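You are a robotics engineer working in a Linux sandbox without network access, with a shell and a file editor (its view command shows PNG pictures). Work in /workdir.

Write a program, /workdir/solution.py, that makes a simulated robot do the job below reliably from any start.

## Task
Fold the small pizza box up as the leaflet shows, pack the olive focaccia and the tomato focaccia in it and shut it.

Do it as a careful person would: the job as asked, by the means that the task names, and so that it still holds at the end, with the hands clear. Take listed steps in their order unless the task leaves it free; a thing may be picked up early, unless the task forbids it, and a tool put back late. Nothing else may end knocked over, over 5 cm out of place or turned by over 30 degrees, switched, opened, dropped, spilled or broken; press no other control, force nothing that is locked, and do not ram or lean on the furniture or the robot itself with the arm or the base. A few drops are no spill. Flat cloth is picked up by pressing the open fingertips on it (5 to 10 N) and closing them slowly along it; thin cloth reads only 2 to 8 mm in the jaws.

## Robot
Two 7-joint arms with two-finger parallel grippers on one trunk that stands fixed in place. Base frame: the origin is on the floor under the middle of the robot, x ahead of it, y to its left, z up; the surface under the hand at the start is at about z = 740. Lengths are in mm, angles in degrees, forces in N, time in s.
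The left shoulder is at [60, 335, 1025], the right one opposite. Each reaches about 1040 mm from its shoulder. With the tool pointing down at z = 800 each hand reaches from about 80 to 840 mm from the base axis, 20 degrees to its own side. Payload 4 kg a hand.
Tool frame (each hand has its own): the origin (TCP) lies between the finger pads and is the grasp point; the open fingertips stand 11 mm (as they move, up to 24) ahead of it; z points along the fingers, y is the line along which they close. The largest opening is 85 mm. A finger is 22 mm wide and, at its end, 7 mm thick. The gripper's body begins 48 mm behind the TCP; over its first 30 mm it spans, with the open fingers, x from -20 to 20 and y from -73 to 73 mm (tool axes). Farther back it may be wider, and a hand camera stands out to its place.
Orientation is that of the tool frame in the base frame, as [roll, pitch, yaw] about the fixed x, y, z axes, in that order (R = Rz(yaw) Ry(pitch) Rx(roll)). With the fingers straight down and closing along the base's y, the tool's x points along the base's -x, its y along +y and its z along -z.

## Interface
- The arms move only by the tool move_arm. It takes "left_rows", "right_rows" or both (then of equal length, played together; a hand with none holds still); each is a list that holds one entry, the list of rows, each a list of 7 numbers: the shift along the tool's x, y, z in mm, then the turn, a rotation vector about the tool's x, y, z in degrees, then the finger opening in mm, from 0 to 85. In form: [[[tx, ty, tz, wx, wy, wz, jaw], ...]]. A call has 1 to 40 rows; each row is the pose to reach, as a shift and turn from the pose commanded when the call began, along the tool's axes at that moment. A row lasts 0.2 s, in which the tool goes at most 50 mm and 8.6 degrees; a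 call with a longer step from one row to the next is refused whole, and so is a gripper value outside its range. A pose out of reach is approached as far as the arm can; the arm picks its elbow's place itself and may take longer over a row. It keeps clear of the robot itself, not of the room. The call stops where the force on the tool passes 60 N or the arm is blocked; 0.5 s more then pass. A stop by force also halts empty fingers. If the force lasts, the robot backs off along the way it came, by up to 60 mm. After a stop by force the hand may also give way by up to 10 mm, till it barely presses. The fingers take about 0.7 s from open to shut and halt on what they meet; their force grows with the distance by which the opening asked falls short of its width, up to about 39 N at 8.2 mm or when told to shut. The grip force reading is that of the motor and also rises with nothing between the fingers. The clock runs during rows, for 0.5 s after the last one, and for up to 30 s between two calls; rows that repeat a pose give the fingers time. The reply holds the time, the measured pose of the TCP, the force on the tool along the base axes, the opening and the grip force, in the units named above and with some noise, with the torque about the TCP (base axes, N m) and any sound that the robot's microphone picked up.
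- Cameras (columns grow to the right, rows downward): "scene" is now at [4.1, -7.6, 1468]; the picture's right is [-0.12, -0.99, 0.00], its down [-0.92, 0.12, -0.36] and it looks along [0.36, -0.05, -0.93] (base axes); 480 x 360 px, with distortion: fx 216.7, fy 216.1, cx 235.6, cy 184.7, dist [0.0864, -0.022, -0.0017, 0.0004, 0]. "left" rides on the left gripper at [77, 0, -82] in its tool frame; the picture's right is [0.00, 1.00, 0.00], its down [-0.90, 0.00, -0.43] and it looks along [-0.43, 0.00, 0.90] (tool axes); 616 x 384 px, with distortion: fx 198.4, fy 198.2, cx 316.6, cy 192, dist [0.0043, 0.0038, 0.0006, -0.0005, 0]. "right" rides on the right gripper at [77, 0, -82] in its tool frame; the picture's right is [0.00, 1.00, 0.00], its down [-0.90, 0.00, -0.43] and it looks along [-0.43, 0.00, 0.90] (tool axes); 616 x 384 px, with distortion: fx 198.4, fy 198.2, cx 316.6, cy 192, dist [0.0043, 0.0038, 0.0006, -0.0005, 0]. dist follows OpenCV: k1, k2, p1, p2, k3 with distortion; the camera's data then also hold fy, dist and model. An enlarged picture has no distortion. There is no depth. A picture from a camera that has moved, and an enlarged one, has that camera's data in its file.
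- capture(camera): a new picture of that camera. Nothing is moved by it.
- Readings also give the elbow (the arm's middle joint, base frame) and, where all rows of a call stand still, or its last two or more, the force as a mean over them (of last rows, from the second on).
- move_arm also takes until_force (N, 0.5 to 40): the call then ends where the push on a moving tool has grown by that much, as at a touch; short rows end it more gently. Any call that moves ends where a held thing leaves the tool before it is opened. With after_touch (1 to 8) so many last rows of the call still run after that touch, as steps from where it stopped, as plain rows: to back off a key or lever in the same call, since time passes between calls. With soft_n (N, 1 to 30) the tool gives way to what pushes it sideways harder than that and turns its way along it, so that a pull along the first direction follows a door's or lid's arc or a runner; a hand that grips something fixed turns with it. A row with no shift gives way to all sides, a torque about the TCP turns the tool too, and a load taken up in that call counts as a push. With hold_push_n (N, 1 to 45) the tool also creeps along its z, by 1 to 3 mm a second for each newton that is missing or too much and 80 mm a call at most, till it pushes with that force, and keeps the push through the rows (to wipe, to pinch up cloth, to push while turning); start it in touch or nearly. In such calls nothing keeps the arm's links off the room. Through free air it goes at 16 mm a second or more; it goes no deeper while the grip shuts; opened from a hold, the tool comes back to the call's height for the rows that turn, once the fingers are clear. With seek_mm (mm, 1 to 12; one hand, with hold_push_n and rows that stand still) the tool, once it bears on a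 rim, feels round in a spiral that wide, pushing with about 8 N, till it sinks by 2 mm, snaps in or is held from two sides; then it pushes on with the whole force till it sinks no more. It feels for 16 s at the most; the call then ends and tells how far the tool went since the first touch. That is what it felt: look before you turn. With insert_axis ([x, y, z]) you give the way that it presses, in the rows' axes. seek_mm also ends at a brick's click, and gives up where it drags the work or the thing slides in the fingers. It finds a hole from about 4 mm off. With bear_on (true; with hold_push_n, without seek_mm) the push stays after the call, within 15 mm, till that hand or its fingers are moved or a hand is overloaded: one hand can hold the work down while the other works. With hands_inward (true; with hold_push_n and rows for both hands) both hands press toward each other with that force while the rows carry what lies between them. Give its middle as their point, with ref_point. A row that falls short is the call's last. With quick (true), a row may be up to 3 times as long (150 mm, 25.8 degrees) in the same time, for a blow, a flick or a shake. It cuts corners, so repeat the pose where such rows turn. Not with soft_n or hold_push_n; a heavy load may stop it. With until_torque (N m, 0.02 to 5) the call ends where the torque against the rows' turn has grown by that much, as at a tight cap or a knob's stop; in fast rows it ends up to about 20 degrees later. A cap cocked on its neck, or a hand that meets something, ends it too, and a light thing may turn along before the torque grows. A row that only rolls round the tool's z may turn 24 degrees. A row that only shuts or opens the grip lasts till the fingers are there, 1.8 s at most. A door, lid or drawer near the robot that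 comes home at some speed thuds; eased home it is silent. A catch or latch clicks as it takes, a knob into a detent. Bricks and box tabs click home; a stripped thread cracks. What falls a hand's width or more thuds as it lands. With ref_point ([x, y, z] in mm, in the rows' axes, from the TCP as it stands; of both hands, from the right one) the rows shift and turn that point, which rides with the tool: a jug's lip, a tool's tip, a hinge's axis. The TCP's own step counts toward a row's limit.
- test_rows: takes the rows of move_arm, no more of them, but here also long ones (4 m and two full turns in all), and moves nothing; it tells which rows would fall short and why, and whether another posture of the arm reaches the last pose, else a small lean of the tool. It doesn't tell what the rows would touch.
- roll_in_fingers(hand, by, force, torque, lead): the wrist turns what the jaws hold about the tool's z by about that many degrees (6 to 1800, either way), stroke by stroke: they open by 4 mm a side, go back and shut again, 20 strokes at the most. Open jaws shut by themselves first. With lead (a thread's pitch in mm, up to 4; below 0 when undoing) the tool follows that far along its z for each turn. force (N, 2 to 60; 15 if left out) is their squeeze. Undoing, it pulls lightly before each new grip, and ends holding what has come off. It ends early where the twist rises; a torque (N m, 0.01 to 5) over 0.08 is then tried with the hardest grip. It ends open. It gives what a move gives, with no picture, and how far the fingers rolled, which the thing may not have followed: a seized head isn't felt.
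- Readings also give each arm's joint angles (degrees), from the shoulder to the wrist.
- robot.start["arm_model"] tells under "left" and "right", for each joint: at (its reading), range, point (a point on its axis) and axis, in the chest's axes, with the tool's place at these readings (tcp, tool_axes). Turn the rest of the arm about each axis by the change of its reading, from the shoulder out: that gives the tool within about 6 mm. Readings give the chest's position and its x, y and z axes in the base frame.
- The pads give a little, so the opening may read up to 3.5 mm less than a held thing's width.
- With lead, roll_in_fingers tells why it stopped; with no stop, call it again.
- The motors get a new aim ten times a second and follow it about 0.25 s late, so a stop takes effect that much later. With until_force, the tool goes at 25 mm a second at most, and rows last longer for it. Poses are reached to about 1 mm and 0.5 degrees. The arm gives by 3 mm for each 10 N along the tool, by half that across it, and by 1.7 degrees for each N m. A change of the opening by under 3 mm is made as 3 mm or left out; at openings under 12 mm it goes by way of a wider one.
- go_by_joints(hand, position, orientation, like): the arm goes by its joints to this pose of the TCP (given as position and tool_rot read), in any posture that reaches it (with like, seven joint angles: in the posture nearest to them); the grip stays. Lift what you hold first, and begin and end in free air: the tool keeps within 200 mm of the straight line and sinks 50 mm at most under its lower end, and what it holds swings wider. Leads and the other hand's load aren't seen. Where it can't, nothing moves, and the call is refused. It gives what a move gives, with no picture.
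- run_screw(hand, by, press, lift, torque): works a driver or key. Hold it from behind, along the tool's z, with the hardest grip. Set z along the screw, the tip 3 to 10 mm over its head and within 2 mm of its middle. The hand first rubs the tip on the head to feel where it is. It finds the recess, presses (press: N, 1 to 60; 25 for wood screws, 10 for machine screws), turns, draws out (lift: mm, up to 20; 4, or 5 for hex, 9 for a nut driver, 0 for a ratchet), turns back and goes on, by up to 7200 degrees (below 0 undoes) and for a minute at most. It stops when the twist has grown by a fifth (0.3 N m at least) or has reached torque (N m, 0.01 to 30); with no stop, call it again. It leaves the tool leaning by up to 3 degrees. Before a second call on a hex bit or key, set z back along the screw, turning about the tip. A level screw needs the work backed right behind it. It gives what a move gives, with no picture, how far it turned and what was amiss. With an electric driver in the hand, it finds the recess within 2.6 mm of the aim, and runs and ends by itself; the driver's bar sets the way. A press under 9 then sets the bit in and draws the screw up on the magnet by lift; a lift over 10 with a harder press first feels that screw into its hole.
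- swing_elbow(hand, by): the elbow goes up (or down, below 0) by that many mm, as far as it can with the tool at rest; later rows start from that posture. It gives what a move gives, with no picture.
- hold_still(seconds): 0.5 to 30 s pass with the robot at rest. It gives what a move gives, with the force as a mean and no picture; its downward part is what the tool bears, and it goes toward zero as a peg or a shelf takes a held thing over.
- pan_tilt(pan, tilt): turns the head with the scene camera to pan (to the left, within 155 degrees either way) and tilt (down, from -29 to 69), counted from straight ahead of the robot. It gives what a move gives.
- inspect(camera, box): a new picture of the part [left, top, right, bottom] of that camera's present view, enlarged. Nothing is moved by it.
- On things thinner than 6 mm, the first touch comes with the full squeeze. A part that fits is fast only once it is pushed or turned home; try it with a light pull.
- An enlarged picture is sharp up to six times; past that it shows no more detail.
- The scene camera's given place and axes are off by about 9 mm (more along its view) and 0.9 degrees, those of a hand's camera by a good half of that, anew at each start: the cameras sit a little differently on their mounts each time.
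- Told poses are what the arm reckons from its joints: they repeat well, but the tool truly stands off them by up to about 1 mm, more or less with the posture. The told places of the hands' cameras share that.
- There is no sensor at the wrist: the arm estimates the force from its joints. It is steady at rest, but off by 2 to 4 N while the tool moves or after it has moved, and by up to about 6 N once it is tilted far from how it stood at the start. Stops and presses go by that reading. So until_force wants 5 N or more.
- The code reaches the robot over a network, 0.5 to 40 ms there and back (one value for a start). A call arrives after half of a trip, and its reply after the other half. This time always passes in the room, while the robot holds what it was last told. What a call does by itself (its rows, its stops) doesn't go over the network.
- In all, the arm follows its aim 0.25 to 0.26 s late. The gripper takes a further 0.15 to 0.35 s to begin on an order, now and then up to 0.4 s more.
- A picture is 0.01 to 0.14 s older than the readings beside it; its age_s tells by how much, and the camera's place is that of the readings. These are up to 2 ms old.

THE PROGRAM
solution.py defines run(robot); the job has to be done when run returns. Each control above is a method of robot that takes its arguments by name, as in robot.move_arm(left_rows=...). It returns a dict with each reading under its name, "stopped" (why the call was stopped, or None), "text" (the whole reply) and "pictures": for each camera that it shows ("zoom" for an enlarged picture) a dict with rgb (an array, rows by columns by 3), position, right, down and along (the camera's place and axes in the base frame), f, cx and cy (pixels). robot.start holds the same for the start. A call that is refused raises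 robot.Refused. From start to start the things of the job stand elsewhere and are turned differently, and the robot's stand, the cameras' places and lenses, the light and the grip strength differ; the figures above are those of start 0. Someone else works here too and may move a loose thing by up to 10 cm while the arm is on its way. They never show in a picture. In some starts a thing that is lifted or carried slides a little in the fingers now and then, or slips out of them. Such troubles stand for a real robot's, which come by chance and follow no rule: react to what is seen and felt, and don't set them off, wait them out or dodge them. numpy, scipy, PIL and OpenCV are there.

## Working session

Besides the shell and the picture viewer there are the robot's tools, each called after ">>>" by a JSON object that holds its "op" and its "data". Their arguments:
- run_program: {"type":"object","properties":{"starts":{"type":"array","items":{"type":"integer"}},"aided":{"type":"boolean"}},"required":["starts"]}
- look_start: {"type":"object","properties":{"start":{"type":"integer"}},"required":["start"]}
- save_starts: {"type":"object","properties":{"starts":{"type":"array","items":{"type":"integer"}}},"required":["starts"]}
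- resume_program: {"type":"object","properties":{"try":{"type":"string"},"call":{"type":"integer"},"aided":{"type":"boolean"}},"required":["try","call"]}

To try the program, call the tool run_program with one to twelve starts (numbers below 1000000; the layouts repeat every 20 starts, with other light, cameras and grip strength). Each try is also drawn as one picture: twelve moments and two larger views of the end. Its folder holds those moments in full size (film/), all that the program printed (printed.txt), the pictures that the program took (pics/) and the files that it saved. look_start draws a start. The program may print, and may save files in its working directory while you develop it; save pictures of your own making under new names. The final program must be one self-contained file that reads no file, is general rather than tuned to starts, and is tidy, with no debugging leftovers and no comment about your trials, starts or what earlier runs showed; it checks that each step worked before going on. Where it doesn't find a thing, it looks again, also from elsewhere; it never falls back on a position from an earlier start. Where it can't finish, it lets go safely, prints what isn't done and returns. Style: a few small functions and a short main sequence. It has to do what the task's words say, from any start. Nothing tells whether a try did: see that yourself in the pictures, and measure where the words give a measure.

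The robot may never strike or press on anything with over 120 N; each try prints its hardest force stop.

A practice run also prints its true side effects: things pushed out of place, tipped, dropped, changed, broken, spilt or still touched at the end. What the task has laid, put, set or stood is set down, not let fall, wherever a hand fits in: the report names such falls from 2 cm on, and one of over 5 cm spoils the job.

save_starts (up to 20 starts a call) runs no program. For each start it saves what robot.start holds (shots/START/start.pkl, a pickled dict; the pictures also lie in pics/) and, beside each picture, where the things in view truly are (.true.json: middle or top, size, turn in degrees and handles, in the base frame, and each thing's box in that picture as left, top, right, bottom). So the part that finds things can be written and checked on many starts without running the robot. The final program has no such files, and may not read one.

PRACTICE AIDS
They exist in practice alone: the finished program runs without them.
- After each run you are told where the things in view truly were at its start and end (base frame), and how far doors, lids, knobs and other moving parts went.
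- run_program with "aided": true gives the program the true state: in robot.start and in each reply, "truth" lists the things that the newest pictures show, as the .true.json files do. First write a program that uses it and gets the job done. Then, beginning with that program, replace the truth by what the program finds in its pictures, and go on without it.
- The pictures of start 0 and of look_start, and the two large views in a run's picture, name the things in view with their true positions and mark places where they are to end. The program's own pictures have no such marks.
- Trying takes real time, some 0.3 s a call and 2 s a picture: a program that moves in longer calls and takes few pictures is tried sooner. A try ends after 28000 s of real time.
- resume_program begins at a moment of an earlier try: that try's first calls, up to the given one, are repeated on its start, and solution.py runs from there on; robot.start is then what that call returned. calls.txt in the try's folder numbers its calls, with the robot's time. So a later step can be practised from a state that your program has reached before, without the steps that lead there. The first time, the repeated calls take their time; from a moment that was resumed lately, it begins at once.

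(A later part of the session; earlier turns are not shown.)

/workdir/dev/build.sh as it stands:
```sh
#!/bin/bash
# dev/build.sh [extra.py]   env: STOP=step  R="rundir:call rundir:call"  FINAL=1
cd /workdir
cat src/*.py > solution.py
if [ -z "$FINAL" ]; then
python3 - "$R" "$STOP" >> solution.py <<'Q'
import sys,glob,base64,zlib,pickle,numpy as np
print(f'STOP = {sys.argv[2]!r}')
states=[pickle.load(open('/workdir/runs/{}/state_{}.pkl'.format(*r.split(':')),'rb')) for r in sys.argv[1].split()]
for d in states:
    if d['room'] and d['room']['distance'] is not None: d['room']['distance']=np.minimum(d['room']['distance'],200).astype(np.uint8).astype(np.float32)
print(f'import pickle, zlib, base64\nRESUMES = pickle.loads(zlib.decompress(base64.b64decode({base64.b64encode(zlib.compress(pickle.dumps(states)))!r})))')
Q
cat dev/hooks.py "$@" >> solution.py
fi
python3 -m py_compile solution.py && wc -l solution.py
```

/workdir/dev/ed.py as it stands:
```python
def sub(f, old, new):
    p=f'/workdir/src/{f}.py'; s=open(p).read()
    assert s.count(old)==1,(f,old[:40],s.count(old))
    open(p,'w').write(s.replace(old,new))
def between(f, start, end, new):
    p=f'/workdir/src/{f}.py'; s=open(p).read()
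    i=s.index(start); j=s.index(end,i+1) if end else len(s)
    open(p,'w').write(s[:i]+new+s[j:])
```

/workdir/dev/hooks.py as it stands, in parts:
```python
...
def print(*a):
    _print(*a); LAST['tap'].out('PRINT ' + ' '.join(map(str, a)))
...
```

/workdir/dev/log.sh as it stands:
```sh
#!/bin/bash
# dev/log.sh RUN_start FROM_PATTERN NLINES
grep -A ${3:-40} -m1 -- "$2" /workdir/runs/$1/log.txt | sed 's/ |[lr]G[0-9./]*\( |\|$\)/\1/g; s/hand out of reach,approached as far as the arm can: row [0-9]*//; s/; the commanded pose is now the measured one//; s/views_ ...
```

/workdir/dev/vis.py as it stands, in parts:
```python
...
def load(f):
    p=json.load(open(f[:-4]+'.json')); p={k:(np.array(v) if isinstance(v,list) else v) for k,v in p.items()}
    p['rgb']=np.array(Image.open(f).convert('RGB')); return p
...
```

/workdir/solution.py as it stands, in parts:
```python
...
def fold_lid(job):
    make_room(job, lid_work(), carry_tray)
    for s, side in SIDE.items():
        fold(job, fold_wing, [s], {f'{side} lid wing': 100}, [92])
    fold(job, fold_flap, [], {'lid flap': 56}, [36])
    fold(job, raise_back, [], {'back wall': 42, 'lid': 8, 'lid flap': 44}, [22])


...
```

```bash
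cd /workdir; cmp solution.py dev/final_v1.py && echo same; cat > dev/ends.py <<'E'
import sys,glob
from PIL import Image, ImageDraw
runs=sorted(glob.glob(f'/workdir/runs/{sys.argv[1]}_start*'))
W=Image.new('RGB',(4*480,((len(runs)+1)//2)*300))
for k,r in enumerate(runs):
    rs=sorted(glob.glob(r+'/pics/*_right.png'),key=lambda f:int(f.split('/')[-1].split('_')[0]))
    for j,f in enumerate(rs[-2:]):
        im=Image.open(f).convert('RGB').resize((480,300)); ImageDraw.Draw(im).text((4,4),r.split('start')[-1],fill=(255,0,0),font_size=22)
        W.paste(im,((k%2*2+j)*480,k//2*300))
W.save('/tmp/m.png')
E
python3 dev/ends.py 059; for r in runs/059_*; do echo "$r: $(cat $r/printed.txt | tr '\n' '|' | cut -c1-200)"; done
```

```text
same
runs/059_start101: curl_front: the edge of the inner wall slipped off the finger|
runs/059_start102: 
runs/059_start103: 
runs/059_start104: 
runs/059_start106: 
runs/059_start107: 
runs/059_start109: 
runs/059_start110: 
runs/059_start112: 
runs/059_start113: 
runs/059_start115: 
runs/059_start116: 
```

View /tmp/m.png

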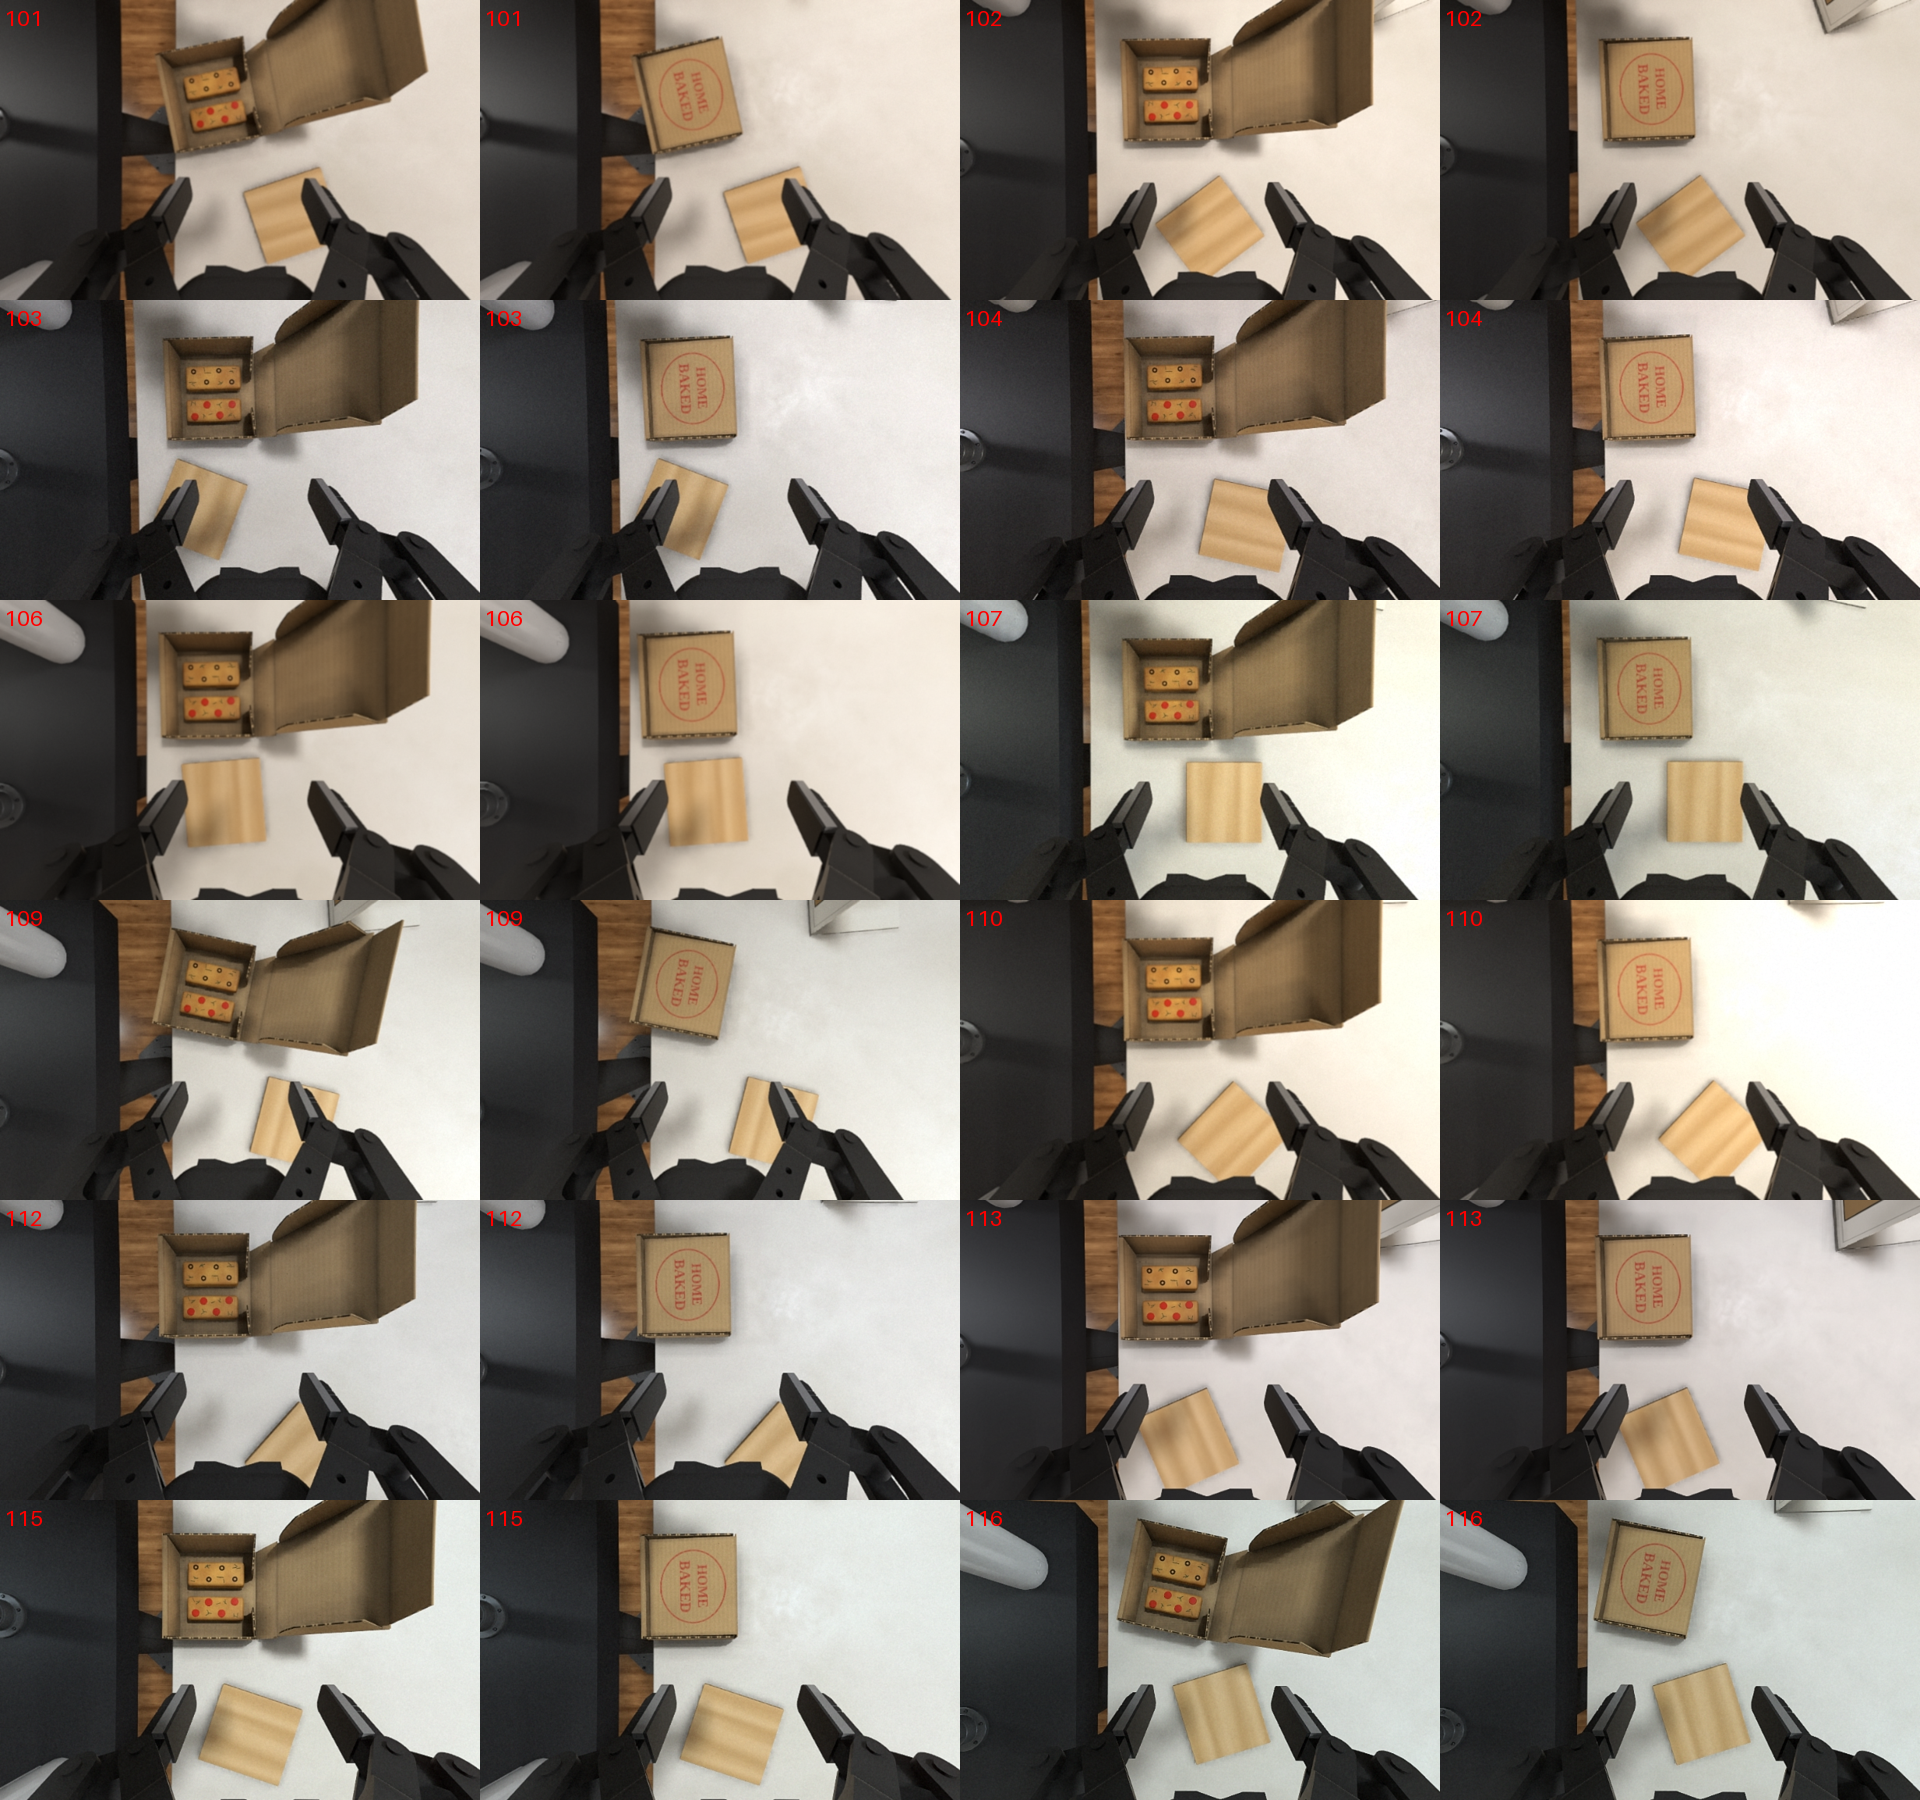

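```bash
cd /workdir; python3 - <<'Q'
import pickle,glob,re
for r in sorted(glob.glob('runs/055_start*')):
    L=open(r+'/log.txt').read().split('\n'); out=[]; on=None
    for l in L:
        if '## ' in l: on=re.search(r'fold_wing \[(-?1)\]',l)
        if on and '== look' in l:
            f=pickle.load(open(f"{r}/state_{l.split()[0]}.pkl",'rb'))['state']['folds']
            out.append(round(float(f[('left' if on[1]=='-1' else 'right')+' lid wing']),1))
    print(r[-2:],out,end='; ')
Q
echo; dev/log.sh 055_start33 "## fold_wing" 18 130; sed -n '/def fold_wing/,+3p' src/f_fold.py
```

```text
20 [100.5, 100.5]; 23 [98.0, 98.8]; 25 []; 28 [99.0, 98.7]; 31 [100.1, 101.5]; 33 [98.4, 99.7]; 34 [101.5, 100.7]; 38 [100.0, 99.9]; 39 [99.3, 100.4]; 41 [101.1, 100.9]; 49 [101.8, 101.9]; 56 [100.2, 101.0]; 
192 ## fold_wing [-1]
193 hold_down:684  E[27,24] |lF[-3,0,0]
195 press:296  |rF[-3,0,12]
196 press:300  |rF[-4,-4,24]
197 press:300  |rF[-6,-6,34]
198 crease:786  |lF[-6,-1,8] |rF[-6,-5,34]
199 crease:787  |lF[-6,15,6] |rF[-6,-5,34]
200 crease:788 LLW=44 |lF[-3,14,6] |rF[-6,-6,34]
201 crease:791 LLW=18 |rF[-6,-6,34]
202 crease:792 LLW=140 E[35,21] |lF[-3,3,4] |rF[-6,-6,34]
203 crease:795 LLW=172 |lF[-4,8,9] |rF[-6,-5,34]
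204 crease:797  |lF[-2,3,5] |rF[-6,-6,34]
205 crease:798 LLW=99 E[24,21] |rF[-6,-5,34]
206 look:668 box=(395,120,742,-90) E[46,49]
211 == look t=394 box=[393.5,119.3,-90.4] err=[0.7,-1.5,-0.4] IW=90/93 WT=90/86 share=0.86
def fold_wing(job, s):
    hold = holder(job, [-s, 0], 22, [-s, 0], 85, -10 * s, 220)
    crease(job, f'{SIDE[s]} lid wing', SIDE[s], hold, width=40.8, top=172, middle=(0, 222), pause=3)
```

```bash
cd /workdir; python3 - <<'Q'
exec(open('dev/ed.py').read())
sub('f_fold', "middle=(0, 222), pause=3)", "middle=(0, 222), pause=1.2)")
sub('g_pack', "{f'{side} lid wing': 100}, [92])", "{f'{side} lid wing': 96}, [90])")
Q
FINAL=1 dev/build.sh; cp solution.py dev/final_v2.py; diff dev/final_v1.py dev/final_v2.py
```

```text
1195 solution.py
904c904
<     crease(job, f'{SIDE[s]} lid wing', SIDE[s], hold, width=40.8, top=172, middle=(0, 222), pause=3)
---
>     crease(job, f'{SIDE[s]} lid wing', SIDE[s], hold, width=40.8, top=172, middle=(0, 222), pause=1.2)
1176c1176
<         fold(job, fold_wing, [s], {f'{side} lid wing': 100}, [92])
---
>         fold(job, fold_wing, [s], {f'{side} lid wing': 96}, [90])
```

>>> {"op": "run_program", "data": {"starts": [100,105,108,111,114,117,118,119,121,123,129,136], "aided": false}}

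```text
start 100: the program ran to its end; ended at 625 s after 335 calls; force stops 0; side effects: none; picture: runs/060_start100/film.png
truly, at the start (base frame, mm): small pizza box middle [488.0, 159.0, 741.0], turned -106.0 degrees; olive focaccia middle [357.0, -179.0, 758.0], turned 36.0 degrees; small pizza box inside top [490.0, 159.0, 743.0], turned -106.0 degrees; tomato focaccia middle [423.0, -127.0, 758.0], turned 40.0 degrees; small pizza box left side middle [520.0, 269.0, 741.0], turned to 0.0 degrees (shut 90.0, open 0.0); small pizza box left front ear middle [416.0, 298.0, 741.0], turned to -0.0 degrees (shut 90.0, open 0.0); focaccia board middle [390.0, -153.0, 744.0], turned 38.0 degrees; small pizza box front wall middle [386.0, 189.0, 741.0], turned to -0.0 degrees (shut 90.0, open 0.0); small pizza box wall top middle [359.0, 196.0, 741.0], turned to -0.0 degrees (shut 90.0, open 0.0); small pizza box left back ear middle [621.0, 239.0, 741.0], turned to 0.0 degrees (shut 90.0, open 0.0); small pizza box inner wall middle [333.0, 204.0, 741.0], turned to 0.0 degrees (shut 90.0, open 0.0); small pizza box back wall middle [591.0, 130.0, 741.0], turned to -0.0 degrees (shut 90.0, open 0.0); small pizza box right side middle [457.0, 50.0, 741.0], turned to 0.0 degrees (shut 90.0, open 0.0); small pizza box right front ear middle [354.0, 80.0, 741.0], turned to -0.0 degrees (shut 90.0, open 0.0); small pizza box right back ear middle [559.0, 21.0, 741.0], turned to 0.0 degrees (shut 90.0, open 0.0); pizza box leaflet middle [637.0, 544.0, 873.0], turned -93.0 degrees
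truly, at the end (base frame, mm): small pizza box middle [386.0, 113.0, 741.0], turned -89.0 degrees; small pizza box inside top [388.0, 113.0, 743.0], turned -89.0 degrees; small pizza box right lid wing middle [392.0, 31.0, 768.0], turned to 95.6 degrees (shut 90.0, open 0.0); small pizza box left lid wing middle [389.0, 196.0, 768.0], turned to 96.1 degrees (shut 90.0, open 0.0); small pizza box right side middle [387.0, 24.0, 766.0], turned to 89.7 degrees (shut 90.0, open 0.0); small pizza box left side middle [385.0, 202.0, 766.0], turned to 89.7 degrees (shut 90.0, open 0.0); small pizza box lid middle [393.0, 113.0, 787.0], turned to 94.5 degrees (shut 90.0, open 0.0); small pizza box back wall middle [469.0, 114.0, 766.0], turned to 87.9 degrees (shut 90.0, open 0.0); focaccia board middle [390.0, -153.0, 744.0], turned 38.0 degrees; small pizza box wall top middle [308.0, 112.0, 791.0], turned to 87.0 degrees (shut 90.0, open 0.0); small pizza box lid flap middle [316.0, 112.0, 764.0], turned to 85.2 degrees (shut 90.0, open 0.0); small pizza box inner wall middle [311.0, 112.0, 767.0], turned to 92.1 degrees (shut 90.0, open 0.0); small pizza box front wall middle [304.0, 112.0, 766.0], turned to 89.4 degrees (shut 90.0, open 0.0); pizza box leaflet middle [637.0, 544.0, 873.0], turned -93.0 degrees
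truly, parts that move: small pizza box left side turns from 90 (shut) to 0 (open) degrees: 0 at the start, 0 to 149.5 on the way, 89.7 at the end; small pizza box left front ear turns from 90 (shut) to 0 (open) degrees: -0 at the start, -41.8 to 147.4 on the way, 89.6 at the end; small pizza box front wall turns from 90 (shut) to 0 (open) degrees: -0 at the start, -0 to 90.7 on the way, 89.4 at the end; small pizza box wall top turns from 90 (shut) to 0 (open) degrees: -0 at the start, -0 to 90.6 on the way, 87 at the end; small pizza box left back ear turns from 90 (shut) to 0 (open) degrees: 0 at the start, -41.8 to 170.4 on the way, 90.6 at the end; small pizza box inner wall turns from 90 (shut) to 0 (open) degrees: 0 at the start, 0 to 148.8 on the way, 92.1 at the end; small pizza box back wall turns from 90 (shut) to 0 (open) degrees: -0 at the start, -1.3 to 90.7 on the way, 87.9 at the end; small pizza box right side turns from 90 (shut) to 0 (open) degrees: 0 at the start, 0 to 148.1 on the way, 89.7 at the end

start 105: the program ran to its end; ended at 604 s after 331 calls; force stops 0; side effects: none; picture: runs/060_start105/film.png
truly, at the start (base frame, mm): small pizza box middle [478.0, 105.0, 741.0], turned -86.0 degrees; olive focaccia middle [557.0, -145.0, 758.0], turned 176.0 degrees; small pizza box inside top [480.0, 105.0, 743.0], turned -86.0 degrees; tomato focaccia middle [473.0, -143.0, 758.0], turned -180.0 degrees; small pizza box left side middle [469.0, 218.0, 741.0], turned to 0.0 degrees (shut 90.0, open 0.0); small pizza box left back ear middle [575.0, 226.0, 741.0], turned to 0.0 degrees (shut 90.0, open 0.0); small pizza box left front ear middle [362.0, 210.0, 741.0], turned to -0.0 degrees (shut 90.0, open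 0.0); focaccia board middle [515.0, -144.0, 744.0], turned 178.0 degrees; small pizza box back wall middle [584.0, 113.0, 741.0], turned to -0.0 degrees (shut 90.0, open 0.0); small pizza box right front ear middle [380.0, -17.0, 741.0], turned to -0.0 degrees (shut 90.0, open 0.0); small pizza box front wall middle [372.0, 97.0, 741.0], turned to -0.0 degrees (shut 90.0, open 0.0); small pizza box right side middle [487.0, -9.0, 741.0], turned to 0.0 degrees (shut 90.0, open 0.0); small pizza box left lid wing middle [680.0, 224.0, 741.0], turned to 0.0 degrees (shut 90.0, open 0.0); small pizza box wall top middle [344.0, 94.0, 741.0], turned to -0.0 degrees (shut 90.0, open 0.0); small pizza box inner wall middle [317.0, 92.0, 741.0], turned to 0.0 degrees (shut 90.0, open 0.0); small pizza box lid middle [685.0, 121.0, 741.0], turned to 0.0 degrees (shut 90.0, open 0.0)
truly, at the end (base frame, mm): small pizza box middle [384.0, 113.0, 741.0], turned -89.0 degrees; small pizza box inside top [385.0, 113.0, 743.0], turned -89.0 degrees; small pizza box right lid wing middle [390.0, 31.0, 768.0], turned to 95.7 degrees (shut 90.0, open 0.0); small pizza box left lid wing middle [386.0, 196.0, 768.0], turned to 96.3 degrees (shut 90.0, open 0.0); small pizza box right side middle [386.0, 24.0, 766.0], turned to 89.6 degrees (shut 90.0, open 0.0); small pizza box left side middle [382.0, 202.0, 766.0], turned to 89.6 degrees (shut 90.0, open 0.0); small pizza box lid middle [390.0, 113.0, 787.0], turned to 94.1 degrees (shut 90.0, open 0.0); small pizza box back wall middle [466.0, 115.0, 766.0], turned to 88.4 degrees (shut 90.0, open 0.0); focaccia board middle [515.0, -144.0, 744.0], turned 178.0 degrees; small pizza box wall top middle [305.0, 111.0, 791.0],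 turned to 87.4 degrees (shut 90.0, open 0.0); small pizza box lid flap middle [313.0, 111.0, 764.0], turned to 85.8 degrees (shut 90.0, open 0.0); small pizza box inner wall middle [309.0, 111.0, 767.0], turned to 91.8 degrees (shut 90.0, open 0.0); small pizza box front wall middle [302.0, 111.0, 766.0], turned to 89.4 degrees (shut 90.0, open 0.0); pizza box leaflet middle [783.0, 530.0, 873.0], turned -110.0 degrees
truly, parts that move: small pizza box left side turns from 90 (shut) to 0 (open) degrees: 0 at the start, 0 to 146.4 on the way, 89.6 at the end; small pizza box left back ear turns from 90 (shut) to 0 (open) degrees: 0 at the start, -31.3 to 172 on the way, 89.5 at the end; small pizza box left front ear turns from 90 (shut) to 0 (open) degrees: -0 at the start, -31.4 to 145.5 on the way, 89.6 at the end; small pizza box back wall turns from 90 (shut) to 0 (open) degrees: -0 at the start, -1.4 to 90.7 on the way, 88.4 at the end; small pizza box right front ear turns from 90 (shut) to 0 (open) degrees: -0 at the start, -41.4 to 145.1 on the way, 89.6 at the end; small pizza box front wall turns from 90 (shut) to 0 (open) degrees: -0 at the start, -0 to 90.6 on the way, 89.4 at the end; small pizza box right side turns from 90 (shut) to 0 (open) degrees: 0 at the start, 0 to 149.3 on the way, 89.6 at the end; small pizza box left lid wing turns from 90 (shut) to 0 (open) degrees: 0 at the start, 0 to 172 on the way, 96.3 at the end

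start 108: the program ran to its end; ended at 640 s after 349 calls; force stops 0; side effects: none; picture: runs/060_start108/film.png
truly, at the start (base frame, mm): small pizza box middle [515.0, 166.0, 741.0], turned -92.0 degrees; olive focaccia middle [566.0, -148.0, 758.0], turned 90.0 degrees; small pizza box inside top [517.0, 166.0, 743.0], turned -92.0 degrees; tomato focaccia middle [562.0, -64.0, 758.0], turned 94.0 degrees; focaccia board middle [564.0, -106.0, 744.0], turned 92.0 degrees; small pizza box right side middle [511.0, 53.0, 741.0], turned to 0.0 degrees (shut 90.0, open 0.0); small pizza box right back ear middle [617.0, 49.0, 741.0], turned to 0.0 degrees (shut 90.0, open 0.0); small pizza box right front ear middle [404.0, 56.0, 741.0], turned to -0.0 degrees (shut 90.0, open 0.0); small pizza box left side middle [519.0, 280.0, 741.0], turned to 0.0 degrees (shut 90.0, open 0.0); small pizza box left front ear middle [412.0, 283.0, 741.0], turned to -0.0 degrees (shut 90.0, open 0.0); small pizza box front wall middle [409.0, 170.0, 741.0], turned to -0.0 degrees (shut 90.0, open 0.0); small pizza box wall top middle [381.0, 171.0, 741.0], turned to -0.0 degrees (shut 90.0, open 0.0); small pizza box left back ear middle [625.0, 276.0, 741.0], turned to 0.0 degrees (shut 90.0, open 0.0); small pizza box right lid wing middle [722.0, 56.0, 741.0], turned to 0.0 degrees (shut 90.0, open 0.0); small pizza box inner wall middle [354.0, 172.0, 741.0], turned to 0.0 degrees (shut 90.0, open 0.0); small pizza box back wall middle [621.0, 163.0, 741.0], turned to -0.0 degrees (shut 90.0, open 0.0)
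truly, at the end (base frame, mm): small pizza box middle [391.0, 162.0, 741.0], turned -89.0 degrees; small pizza box inside top [393.0, 162.0, 743.0], turned -89.0 degrees; small pizza box right lid wing middle [397.0, 79.0, 768.0], turned to 95.7 degrees (shut 90.0, open 0.0); small pizza box left lid wing middle [395.0, 244.0, 768.0], turned to 96.1 degrees (shut 90.0, open 0.0); small pizza box right side middle [393.0, 73.0, 766.0], turned to 89.7 degrees (shut 90.0, open 0.0); small pizza box left side middle [390.0, 251.0, 766.0], turned to 89.7 degrees (shut 90.0, open 0.0); small pizza box lid middle [398.0, 162.0, 787.0], turned to 94.8 degrees (shut 90.0, open 0.0); small pizza box back wall middle [474.0, 163.0, 766.0], turned to 87.6 degrees (shut 90.0, open 0.0); focaccia board middle [564.0, -106.0, 744.0], turned 92.0 degrees; small pizza box wall top middle [313.0, 160.0, 791.0], turned to 86.3 degrees (shut 90.0, open 0.0); small pizza box lid flap middle [321.0, 160.0, 764.0], turned to 84.9 degrees (shut 90.0, open 0.0); small pizza box inner wall middle [317.0, 160.0, 767.0], turned to 92.9 degrees (shut 90.0, open 0.0); small pizza box front wall middle [309.0, 160.0, 766.0], turned to 89.4 degrees (shut 90.0, open 0.0); pizza box leaflet middle [687.0, 598.0, 873.0], turned -82.0 degrees
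truly, parts that move: small pizza box right side turns from 90 (shut) to 0 (open) degrees: 0 at the start, 0 to 146.8 on the way, 89.7 at the end; small pizza box right back ear turns from 90 (shut) to 0 (open) degrees: 0 at the start, -33 to 172 on the way, 90 at the end; small pizza box right front ear turns from 90 (shut) to 0 (open) degrees: -0 at the start, -33 to 149.1 on the way, 89.6 at the end; small pizza box left side turns from 90 (shut) to 0 (open) degrees: 0 at the start, 0 to 157.7 on the way, 89.7 at the end; small pizza box left front ear turns from 90 (shut) to 0 (open) degrees: -0 at the start, -69.9 to 146.6 on the way, 89.6 at the end; small pizza box front wall turns from 90 (shut) to 0 (open) degrees: -0 at the start, -0 to 90.6 on the way, 89.4 at the end; small pizza box wall top turns from 90 (shut) to 0 (open) degrees: -0 at the start, -0 to 90 on the way, 86.3 at the end; small pizza box left back ear turns from 90 (shut) to 0 (open) degrees: 0 at the start, -69.8 to 171.4 on the way, 89.6 at the end

start 111: the program ran to its end; ended at 602 s after 329 calls; force stops 0; side effects: none; picture: runs/060_start111/film.png
truly, at the start (base frame, mm): small pizza box middle [509.0, 207.0, 741.0], turned -79.0 degrees; olive focaccia middle [560.0, -179.0, 758.0], turned 73.0 degrees; small pizza box inside top [511.0, 208.0, 743.0], turned -79.0 degrees; tomato focaccia middle [582.0, -98.0, 758.0], turned 77.0 degrees; small pizza box left side middle [487.0, 319.0, 741.0], turned to 0.0 degrees (shut 90.0, open 0.0); small pizza box left front ear middle [382.0, 298.0, 741.0], turned to -0.0 degrees (shut 90.0, open 0.0); focaccia board middle [571.0, -138.0, 744.0], turned 75.0 degrees; small pizza box front wall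 middle [405.0, 187.0, 741.0], turned to -0.0 degrees (shut 90.0, open 0.0); small pizza box wall top middle [377.0, 182.0, 741.0], turned to -0.0 degrees (shut 90.0, open 0.0); small pizza box left back ear middle [591.0, 339.0, 741.0], turned to 0.0 degrees (shut 90.0, open 0.0); small pizza box inner wall middle [350.0, 177.0, 741.0], turned to 0.0 degrees (shut 90.0, open 0.0); small pizza box back wall middle [613.0, 227.0, 741.0], turned to -0.0 degrees (shut 90.0, open 0.0); small pizza box right front ear middle [425.0, 76.0, 741.0], turned to -0.0 degrees (shut 90.0, open 0.0); small pizza box right side middle [530.0, 96.0, 741.0], turned to 0.0 degrees (shut 90.0, open 0.0); small pizza box left lid wing middle [696.0, 349.0, 741.0], turned to 0.0 degrees (shut 90.0, open 0.0); small pizza box right back ear middle [634.0, 116.0, 741.0], turned to 0.0 degrees (shut 90.0, open 0.0)
truly, at the end (base frame, mm): small pizza box middle [400.0, 175.0, 741.0], turned -89.0 degrees; small pizza box inside top [402.0, 175.0, 743.0], turned -89.0 degrees; small pizza box right lid wing middle [407.0, 92.0, 768.0], turned to 95.8 degrees (shut 90.0, open 0.0); small pizza box right side middle [403.0, 86.0, 766.0], turned to 89.7 degrees (shut 90.0, open 0.0); small pizza box left lid wing middle [403.0, 258.0, 768.0], turned to 95.8 degrees (shut 90.0, open 0.0); small pizza box left side middle [398.0, 264.0, 766.0], turned to 89.7 degrees (shut 90.0, open 0.0); small pizza box lid middle [407.0, 175.0, 787.0], turned to 94.3 degrees (shut 90.0, open 0.0); small pizza box back wall middle [483.0, 177.0, 766.0], turned to 88.1 degrees (shut 90.0, open 0.0); small pizza box wall top middle [322.0, 173.0, 791.0], turned to 86.7 degrees (shut 90.0, open 0.0); small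 pizza box lid flap middle [330.0, 173.0, 764.0], turned to 85.5 degrees (shut 90.0, open 0.0); small pizza box inner wall middle [326.0, 173.0, 767.0], turned to 92.5 degrees (shut 90.0, open 0.0); small pizza box front wall middle [319.0, 173.0, 766.0], turned to 89.4 degrees (shut 90.0, open 0.0); focaccia board middle [571.0, -138.0, 744.0], turned 75.0 degrees; pizza box leaflet middle [748.0, 603.0, 873.0], turned -106.0 degrees
truly, parts that move: small pizza box left side turns from 90 (shut) to 0 (open) degrees: 0 at the start, 0 to 146.7 on the way, 89.7 at the end; small pizza box left front ear turns from 90 (shut) to 0 (open) degrees: -0 at the start, -30.7 to 148.7 on the way, 89.6 at the end; small pizza box front wall turns from 90 (shut) to 0 (open) degrees: -0 at the start, -0 to 90.6 on the way, 89.4 at the end; small pizza box wall top turns from 90 (shut) to 0 (open) degrees: -0 at the start, -0 to 90.3 on the way, 86.7 at the end; small pizza box left back ear turns from 90 (shut) to 0 (open) degrees: 0 at the start, -30.6 to 172 on the way, 93.2 at the end; small pizza box inner wall turns from 90 (shut) to 0 (open) degrees: 0 at the start, 0 to 143.5 on the way, 92.5 at the end; small pizza box back wall turns from 90 (shut) to 0 (open) degrees: -0 at the start, -0.6 to 90.7 on the way, 88.1 at the end; small pizza box right front ear turns from 90 (shut) to 0 (open) degrees: -0 at the start, -58 to 146.3 on the way, 89.6 at the end

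start 114: the program ran to its end; ended at 610 s after 328 calls; force stops 0; side effects: none; picture: runs/060_start114/film.png
truly, at the start (base frame, mm): small pizza box middle [484.0, 198.0, 741.0], turned -117.0 degrees; olive focaccia middle [593.0, -229.0, 758.0], turned 107.0 degrees; small pizza box inside top [486.0, 198.0, 743.0], turned -117.0 degrees; tomato focaccia middle [566.0, -149.0, 758.0], turned 111.0 degrees; focaccia board middle [579.0, -189.0, 744.0], turned 109.0 degrees; small pizza box right side middle [432.0, 97.0, 741.0], turned to 0.0 degrees (shut 90.0, open 0.0); small pizza box front wall middle [390.0, 247.0, 741.0], turned to -0.0 degrees (shut 90.0, open 0.0); small pizza box right front ear middle [337.0, 147.0, 741.0], turned to -0.0 degrees (shut 90.0, open 0.0); small pizza box wall top middle [365.0, 260.0, 741.0], turned to -0.0 degrees (shut 90.0, open 0.0); small pizza box inner wall middle [340.0, 272.0, 741.0], turned to 0.0 degrees (shut 90.0, open 0.0); small pizza box back wall middle [579.0, 150.0, 741.0], turned to -0.0 degrees (shut 90.0, open 0.0); small pizza box right back ear middle [526.0, 49.0, 741.0], turned to 0.0 degrees (shut 90.0, open 0.0); small pizza box left side middle [536.0, 300.0, 741.0], turned to 0.0 degrees (shut 90.0, open 0.0); small pizza box left front ear middle [441.0, 349.0, 741.0], turned to -0.0 degrees (shut 90.0, open 0.0); small pizza box left back ear middle [630.0, 251.0, 741.0], turned to 0.0 degrees (shut 90.0, open 0.0); small pizza box right lid wing middle [624.0, 10.0, 741.0], turned to 0.0 degrees (shut 90.0, open 0.0)
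truly, at the end (base frame, mm): small pizza box middle [382.0, 124.0, 741.0], turned -89.0 degrees; small pizza box inside top [384.0, 124.0, 743.0], turned -89.0 degrees; small pizza box left lid wing middle [384.0, 206.0, 768.0], turned to 96.3 degrees (shut 90.0, open 0.0); small pizza box right lid wing middle [388.0, 41.0, 768.0], turned to 95.5 degrees (shut 90.0, open 0.0); small pizza box right side middle [384.0, 35.0, 766.0], turned to 89.6 degrees (shut 90.0, open 0.0); small pizza box left side middle [381.0, 213.0, 766.0], turned to 89.5 degrees (shut 90.0, open 0.0); small pizza box lid middle [389.0, 124.0, 787.0], turned to 93.7 degrees (shut 90.0, open 0.0); small pizza box back wall middle [465.0, 126.0, 766.0], turned to 88.7 degrees (shut 90.0, open 0.0); small pizza box left front ear middle [303.0, 182.0, 766.0], turned to 89.6 degrees (shut 90.0, open 0.0); small pizza box wall top middle [304.0, 122.0, 791.0], turned to 86.9 degrees (shut 90.0, open 0.0); small pizza box lid flap middle [312.0, 122.0, 764.0], turned to 86.2 degrees (shut 90.0, open 0.0); small pizza box inner wall middle [308.0, 122.0, 767.0], turned to 92.3 degrees (shut 90.0, open 0.0); small pizza box front wall middle [301.0, 122.0, 766.0], turned to 89.4 degrees (shut 90.0, open 0.0); focaccia board middle [579.0, -189.0, 744.0], turned 109.0 degrees; pizza box leaflet middle [744.0, 540.0, 873.0], turned -88.0 degrees
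truly, parts that move: small pizza box right side turns from 90 (shut) to 0 (open) degrees: 0 at the start, 0 to 151.2 on the way, 89.6 at the end; small pizza box front wall turns from 90 (shut) to 0 (open) degrees: -0 at the start, -0 to 90.6 on the way, 89.4 at the end; small pizza box right front ear turns from 90 (shut) to 0 (open) degrees: -0 at the start, -47.9 to 145.4 on the way, 89.6 at the end; small pizza box wall top turns from 90 (shut) to 0 (open) degrees: -0 at the start, -0 to 90.7 on the way, 86.9 at the end; small pizza box inner wall turns from 90 (shut) to 0 (open) degrees: 0 at the start, 0 to 147 on the way, 92.3 at the end; small pizza box back wall turns from 90 (shut) to 0 (open) degrees: -0 at the start, -0.9 to 90.7 on the way, 88.7 at the end; small pizza box right back ear turns from 90 (shut) to 0 (open) degrees: 0 at the start, -47.9 to 172 on the way, 90 at the end; small pizza box left side turns from 90 (shut) to 0 (open) degrees: 0 at the start, 0 to 147.6 on the way, 89.5 at the end

start 117: the program ran to its end; ended at 601 s after 330 calls; force stops 0; side effects: none; picture: runs/060_start117/film.png
truly, at the start (base frame, mm): small pizza box middle [544.0, 175.0, 741.0], turned -91.0 degrees; olive focaccia middle [549.0, -164.0, 758.0], turned 119.0 degrees; small pizza box inside top [545.0, 175.0, 743.0], turned -91.0 degrees; tomato focaccia middle [505.0, -93.0, 758.0], turned 123.0 degrees; small pizza box front wall middle [437.0, 177.0, 741.0], turned to -0.0 degrees (shut 90.0, open 0.0); small pizza box left side middle [546.0, 288.0, 741.0], turned to 0.0 degrees (shut 90.0, open 0.0); small pizza box wall top middle [410.0, 178.0, 741.0], turned to -0.0 degrees (shut 90.0, open 0.0); small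 pizza box left front ear middle [439.0, 290.0, 741.0], turned to -0.0 degrees (shut 90.0, open 0.0); focaccia board middle [527.0, -129.0, 744.0], turned 121.0 degrees; small pizza box inner wall middle [382.0, 178.0, 741.0], turned to -0.0 degrees (shut 90.0, open 0.0); small pizza box back wall middle [650.0, 172.0, 741.0], turned to -0.0 degrees (shut 90.0, open 0.0); small pizza box right side middle [541.0, 61.0, 741.0], turned to 0.0 degrees (shut 90.0, open 0.0); small pizza box right front ear middle [434.0, 63.0, 741.0], turned to -0.0 degrees (shut 90.0, open 0.0); small pizza box left back ear middle [652.0, 286.0, 741.0], turned to 0.0 degrees (shut 90.0, open 0.0); small pizza box right back ear middle [647.0, 59.0, 741.0], turned to 0.0 degrees (shut 90.0, open 0.0); small pizza box lid middle [751.0, 170.0, 741.0], turned to 0.0 degrees (shut 90.0, open 0.0)
truly, at the end (base frame, mm): small pizza box middle [390.0, 153.0, 741.0], turned -88.0 degrees; small pizza box inside top [391.0, 153.0, 743.0], turned -88.0 degrees; small pizza box right lid wing middle [397.0, 70.0, 768.0], turned to 95.7 degrees (shut 90.0, open 0.0); small pizza box right side middle [392.0, 64.0, 766.0], turned to 89.6 degrees (shut 90.0, open 0.0); small pizza box left lid wing middle [392.0, 235.0, 768.0], turned to 95.8 degrees (shut 90.0, open 0.0); small pizza box left side middle [387.0, 242.0, 766.0], turned to 89.6 degrees (shut 90.0, open 0.0); small pizza box lid middle [396.0, 153.0, 787.0], turned to 94.5 degrees (shut 90.0, open 0.0); small pizza box back wall middle [472.0, 155.0, 766.0], turned to 87.9 degrees (shut 90.0, open 0.0); focaccia board middle [527.0, -129.0, 744.0], turned 121.0 degrees; small pizza box wall top middle [311.0, 150.0, 791.0], turned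 to 87.3 degrees (shut 90.0, open 0.0); small pizza box lid flap middle [319.0, 151.0, 764.0], turned to 85.2 degrees (shut 90.0, open 0.0); small pizza box inner wall middle [315.0, 150.0, 767.0], turned to 91.8 degrees (shut 90.0, open 0.0); small pizza box front wall middle [308.0, 150.0, 766.0], turned to 89.4 degrees (shut 90.0, open 0.0); pizza box leaflet middle [743.0, 566.0, 873.0], turned -97.0 degrees
truly, parts that move: small pizza box front wall turns from 90 (shut) to 0 (open) degrees: -0 at the start, -0 to 90.7 on the way, 89.4 at the end; small pizza box left side turns from 90 (shut) to 0 (open) degrees: 0 at the start, 0 to 148.2 on the way, 89.6 at the end; small pizza box wall top turns from 90 (shut) to 0 (open) degrees: -0 at the start, -0 to 90.8 on the way, 87.3 at the end; small pizza box left front ear turns from 90 (shut) to 0 (open) degrees: -0 at the start, -37.3 to 145 on the way, 89.6 at the end; small pizza box inner wall turns from 90 (shut) to 0 (open) degrees: -0 at the start, -0 to 145.6 on the way, 91.8 at the end; small pizza box back wall turns from 90 (shut) to 0 (open) degrees: -0 at the start, -1.2 to 90.7 on the way, 87.9 at the end; small pizza box right side turns from 90 (shut) to 0 (open) degrees: 0 at the start, 0 to 150.3 on the way, 89.6 at the end; small pizza box right front ear turns from 90 (shut) to 0 (open) degrees: -0 at the start, -44.8 to 146.1 on the way, 89.6 at the end

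start 118: the program ran to its end; ended at 623 s after 336 calls; force stops 0; side effects: none; picture: runs/060_start118/film.png
truly, at the start (base frame, mm): small pizza box middle [390.0, 228.0, 741.0], turned -137.0 degrees; olive focaccia middle [367.0, -237.0, 758.0], turned 54.0 degrees; small pizza box inside top [392.0, 227.0, 743.0], turned -137.0 degrees; tomato focaccia middle [413.0, -167.0, 758.0], turned 58.0 degrees; small pizza box left side middle [473.0, 306.0, 741.0], turned to 0.0 degrees (shut 90.0, open 0.0); small pizza box left back ear middle [546.0, 230.0, 741.0], turned to 0.0 degrees (shut 90.0, open 0.0); small pizza box left front ear middle [399.0, 384.0, 741.0], turned to -0.0 degrees (shut 90.0, open 0.0); pizza box leaflet middle [707.0, 585.0, 873.0], turned -83.0 degrees; small pizza box right lid wing middle [460.0, 4.0, 741.0], turned to 0.0 degrees (shut 90.0, open 0.0); small pizza box lid flap middle [599.0, 8.0, 741.0], turned to 0.0 degrees (shut 90.0, open 0.0); focaccia board middle [390.0, -202.0, 744.0], turned 56.0 degrees; small pizza box lid middle [533.0, 78.0, 741.0], turned to 0.0 degrees (shut 90.0, open 0.0); small pizza box left lid wing middle [610.0, 147.0, 741.0], turned to 0.0 degrees (shut 90.0, open 0.0); small pizza box back wall middle [464.0, 151.0, 741.0], turned to -0.0 degrees (shut 90.0, open 0.0); small pizza box front wall middle [317.0, 305.0, 741.0], turned to -0.0 degrees (shut 90.0, open 0.0); small pizza box wall top middle [298.0, 326.0, 741.0], turned to -0.0 degrees (shut 90.0, open 0.0)
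truly, at the end (base frame, mm): small pizza box middle [401.0, 176.0, 741.0], turned -89.0 degrees; small pizza box inside top [402.0, 176.0, 743.0], turned -89.0 degrees; small pizza box right lid wing middle [407.0, 94.0, 768.0], turned to 95.6 degrees (shut 90.0, open 0.0); small pizza box right side middle [403.0, 87.0, 766.0], turned to 89.7 degrees (shut 90.0, open 0.0); small pizza box left lid wing middle [403.0, 259.0, 768.0], turned to 95.8 degrees (shut 90.0, open 0.0); small pizza box left side middle [398.0, 265.0, 766.0], turned to 89.7 degrees (shut 90.0, open 0.0); small pizza box lid middle [407.0, 177.0, 787.0], turned to 94.6 degrees (shut 90.0, open 0.0); small pizza box back wall middle [483.0, 178.0, 766.0], turned to 87.9 degrees (shut 90.0, open 0.0); small pizza box wall top middle [322.0, 175.0, 791.0], turned to 88.3 degrees (shut 90.0, open 0.0); small pizza box lid flap middle [330.0, 175.0, 764.0], turned to 85.2 degrees (shut 90.0, open 0.0); small pizza box inner wall middle [326.0, 175.0, 767.0], turned to 90.9 degrees (shut 90.0, open 0.0); small pizza box front wall middle [319.0, 174.0, 766.0], turned to 89.4 degrees (shut 90.0, open 0.0); focaccia board middle [390.0, -202.0, 744.0], turned 56.0 degrees; pizza box leaflet middle [707.0, 585.0, 873.0], turned -83.0 degrees
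truly, parts that move: small pizza box left side turns from 90 (shut) to 0 (open) degrees: 0 at the start, 0 to 150.2 on the way, 89.7 at the end; small pizza box left back ear turns from 90 (shut) to 0 (open) degrees: 0 at the start, -44.5 to 170.1 on the way, 91.3 at the end; small pizza box left front ear turns from 90 (shut) to 0 (open) degrees: -0 at the start, -44.5 to 146.4 on the way, 89.6 at the end; small pizza box right lid wing turns from 90 (shut) to 0 (open) degrees: 0 at the start, 0 to 172 on the way, 95.6 at the end; small pizza box lid flap turns from 90 (shut) to 0 (open) degrees: 0 at the start, 0 to 112.9 on the way, 85.2 at the end; small pizza box lid turns from 90 (shut) to 0 (open) degrees: 0 at the start, -0.6 to 94.6 on the way, 94.6 at the end; small pizza box left lid wing turns from 90 (shut) to 0 (open) degrees: 0 at the start, 0 to 172 on the way, 95.8 at the end; small pizza box back wall turns from 90 (shut) to 0 (open) degrees: -0 at the start, -1.6 to 90.7 on the way, 87.9 at the end

start 119: the program ran to its end; ended at 604 s after 330 calls; force stops 0; side effects: none; picture: runs/060_start119/film.png
truly, at the start (base frame, mm): small pizza box middle [535.0, 209.0, 741.0], turned -89.0 degrees; olive focaccia middle [451.0, -152.0, 758.0], turned 118.0 degrees; small pizza box inside top [537.0, 209.0, 743.0], turned -89.0 degrees; tomato focaccia middle [409.0, -80.0, 758.0], turned 122.0 degrees; focaccia board middle [430.0, -116.0, 744.0], turned 120.0 degrees; small pizza box left front ear middle [426.0, 321.0, 741.0], turned to -0.0 degrees (shut 90.0, open 0.0); small pizza box left side middle [533.0, 323.0, 741.0], turned to 0.0 degrees (shut 90.0, open 0.0); small pizza box front wall middle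 [429.0, 207.0, 741.0], turned to -0.0 degrees (shut 90.0, open 0.0); small pizza box wall top middle [401.0, 207.0, 741.0], turned to -0.0 degrees (shut 90.0, open 0.0); small pizza box inner wall middle [374.0, 206.0, 741.0], turned to -0.0 degrees (shut 90.0, open 0.0); small pizza box right front ear middle [430.0, 94.0, 741.0], turned to -0.0 degrees (shut 90.0, open 0.0); small pizza box left back ear middle [639.0, 324.0, 741.0], turned to 0.0 degrees (shut 90.0, open 0.0); small pizza box right side middle [537.0, 95.0, 741.0], turned to 0.0 degrees (shut 90.0, open 0.0); small pizza box back wall middle [642.0, 211.0, 741.0], turned to -0.0 degrees (shut 90.0, open 0.0); small pizza box right back ear middle [643.0, 97.0, 741.0], turned to 0.0 degrees (shut 90.0, open 0.0); small pizza box left lid wing middle [744.0, 316.0, 741.0], turned to 0.0 degrees (shut 90.0, open 0.0)
truly, at the end (base frame, mm): small pizza box middle [397.0, 176.0, 741.0], turned -89.0 degrees; small pizza box inside top [399.0, 177.0, 743.0], turned -89.0 degrees; small pizza box right lid wing middle [403.0, 94.0, 768.0], turned to 96.0 degrees (shut 90.0, open 0.0); small pizza box left lid wing middle [400.0, 259.0, 768.0], turned to 96.0 degrees (shut 90.0, open 0.0); small pizza box right side middle [399.0, 87.0, 766.0], turned to 89.7 degrees (shut 90.0, open 0.0); small pizza box left side middle [395.0, 266.0, 766.0], turned to 89.7 degrees (shut 90.0, open 0.0); small pizza box lid middle [404.0, 177.0, 787.0], turned to 94.6 degrees (shut 90.0, open 0.0); small pizza box back wall middle [479.0, 178.0, 766.0], turned to 87.9 degrees (shut 90.0, open 0.0); focaccia board middle [430.0, -116.0, 744.0], turned 120.0 degrees; small pizza box wall top middle [318.0, 175.0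, 791.0], turned to 86.6 degrees (shut 90.0, open 0.0); small pizza box lid flap middle [327.0, 175.0, 764.0], turned to 85.2 degrees (shut 90.0, open 0.0); small pizza box inner wall middle [322.0, 175.0, 767.0], turned to 92.5 degrees (shut 90.0, open 0.0); small pizza box front wall middle [315.0, 175.0, 766.0], turned to 89.4 degrees (shut 90.0, open 0.0); pizza box leaflet middle [704.0, 634.0, 873.0], turned -91.0 degrees
truly, parts that move: small pizza box left front ear turns from 90 (shut) to 0 (open) degrees: -0 at the start, -45.3 to 143.6 on the way, 89.6 at the end; small pizza box left side turns from 90 (shut) to 0 (open) degrees: 0 at the start, 0 to 150.5 on the way, 89.7 at the end; small pizza box front wall turns from 90 (shut) to 0 (open) degrees: -0 at the start, -0 to 90.7 on the way, 89.4 at the end; small pizza box wall top turns from 90 (shut) to 0 (open) degrees: -0 at the start, -0 to 90.1 on the way, 86.6 at the end; small pizza box inner wall turns from 90 (shut) to 0 (open) degrees: -0 at the start, -0 to 140.9 on the way, 92.5 at the end; small pizza box right front ear turns from 90 (shut) to 0 (open) degrees: -0 at the start, -32.6 to 145.7 on the way, 89.6 at the end; small pizza box left back ear turns from 90 (shut) to 0 (open) degrees: 0 at the start, -45.2 to 170 on the way, 91.5 at the end; small pizza box right side turns from 90 (shut) to 0 (open) degrees: 0 at the start, 0 to 147 on the way, 89.7 at the end

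start 121: the program ran to its end; ended at 663 s after 358 calls; force stops 0; side effects: none; picture: runs/060_start121/film.png
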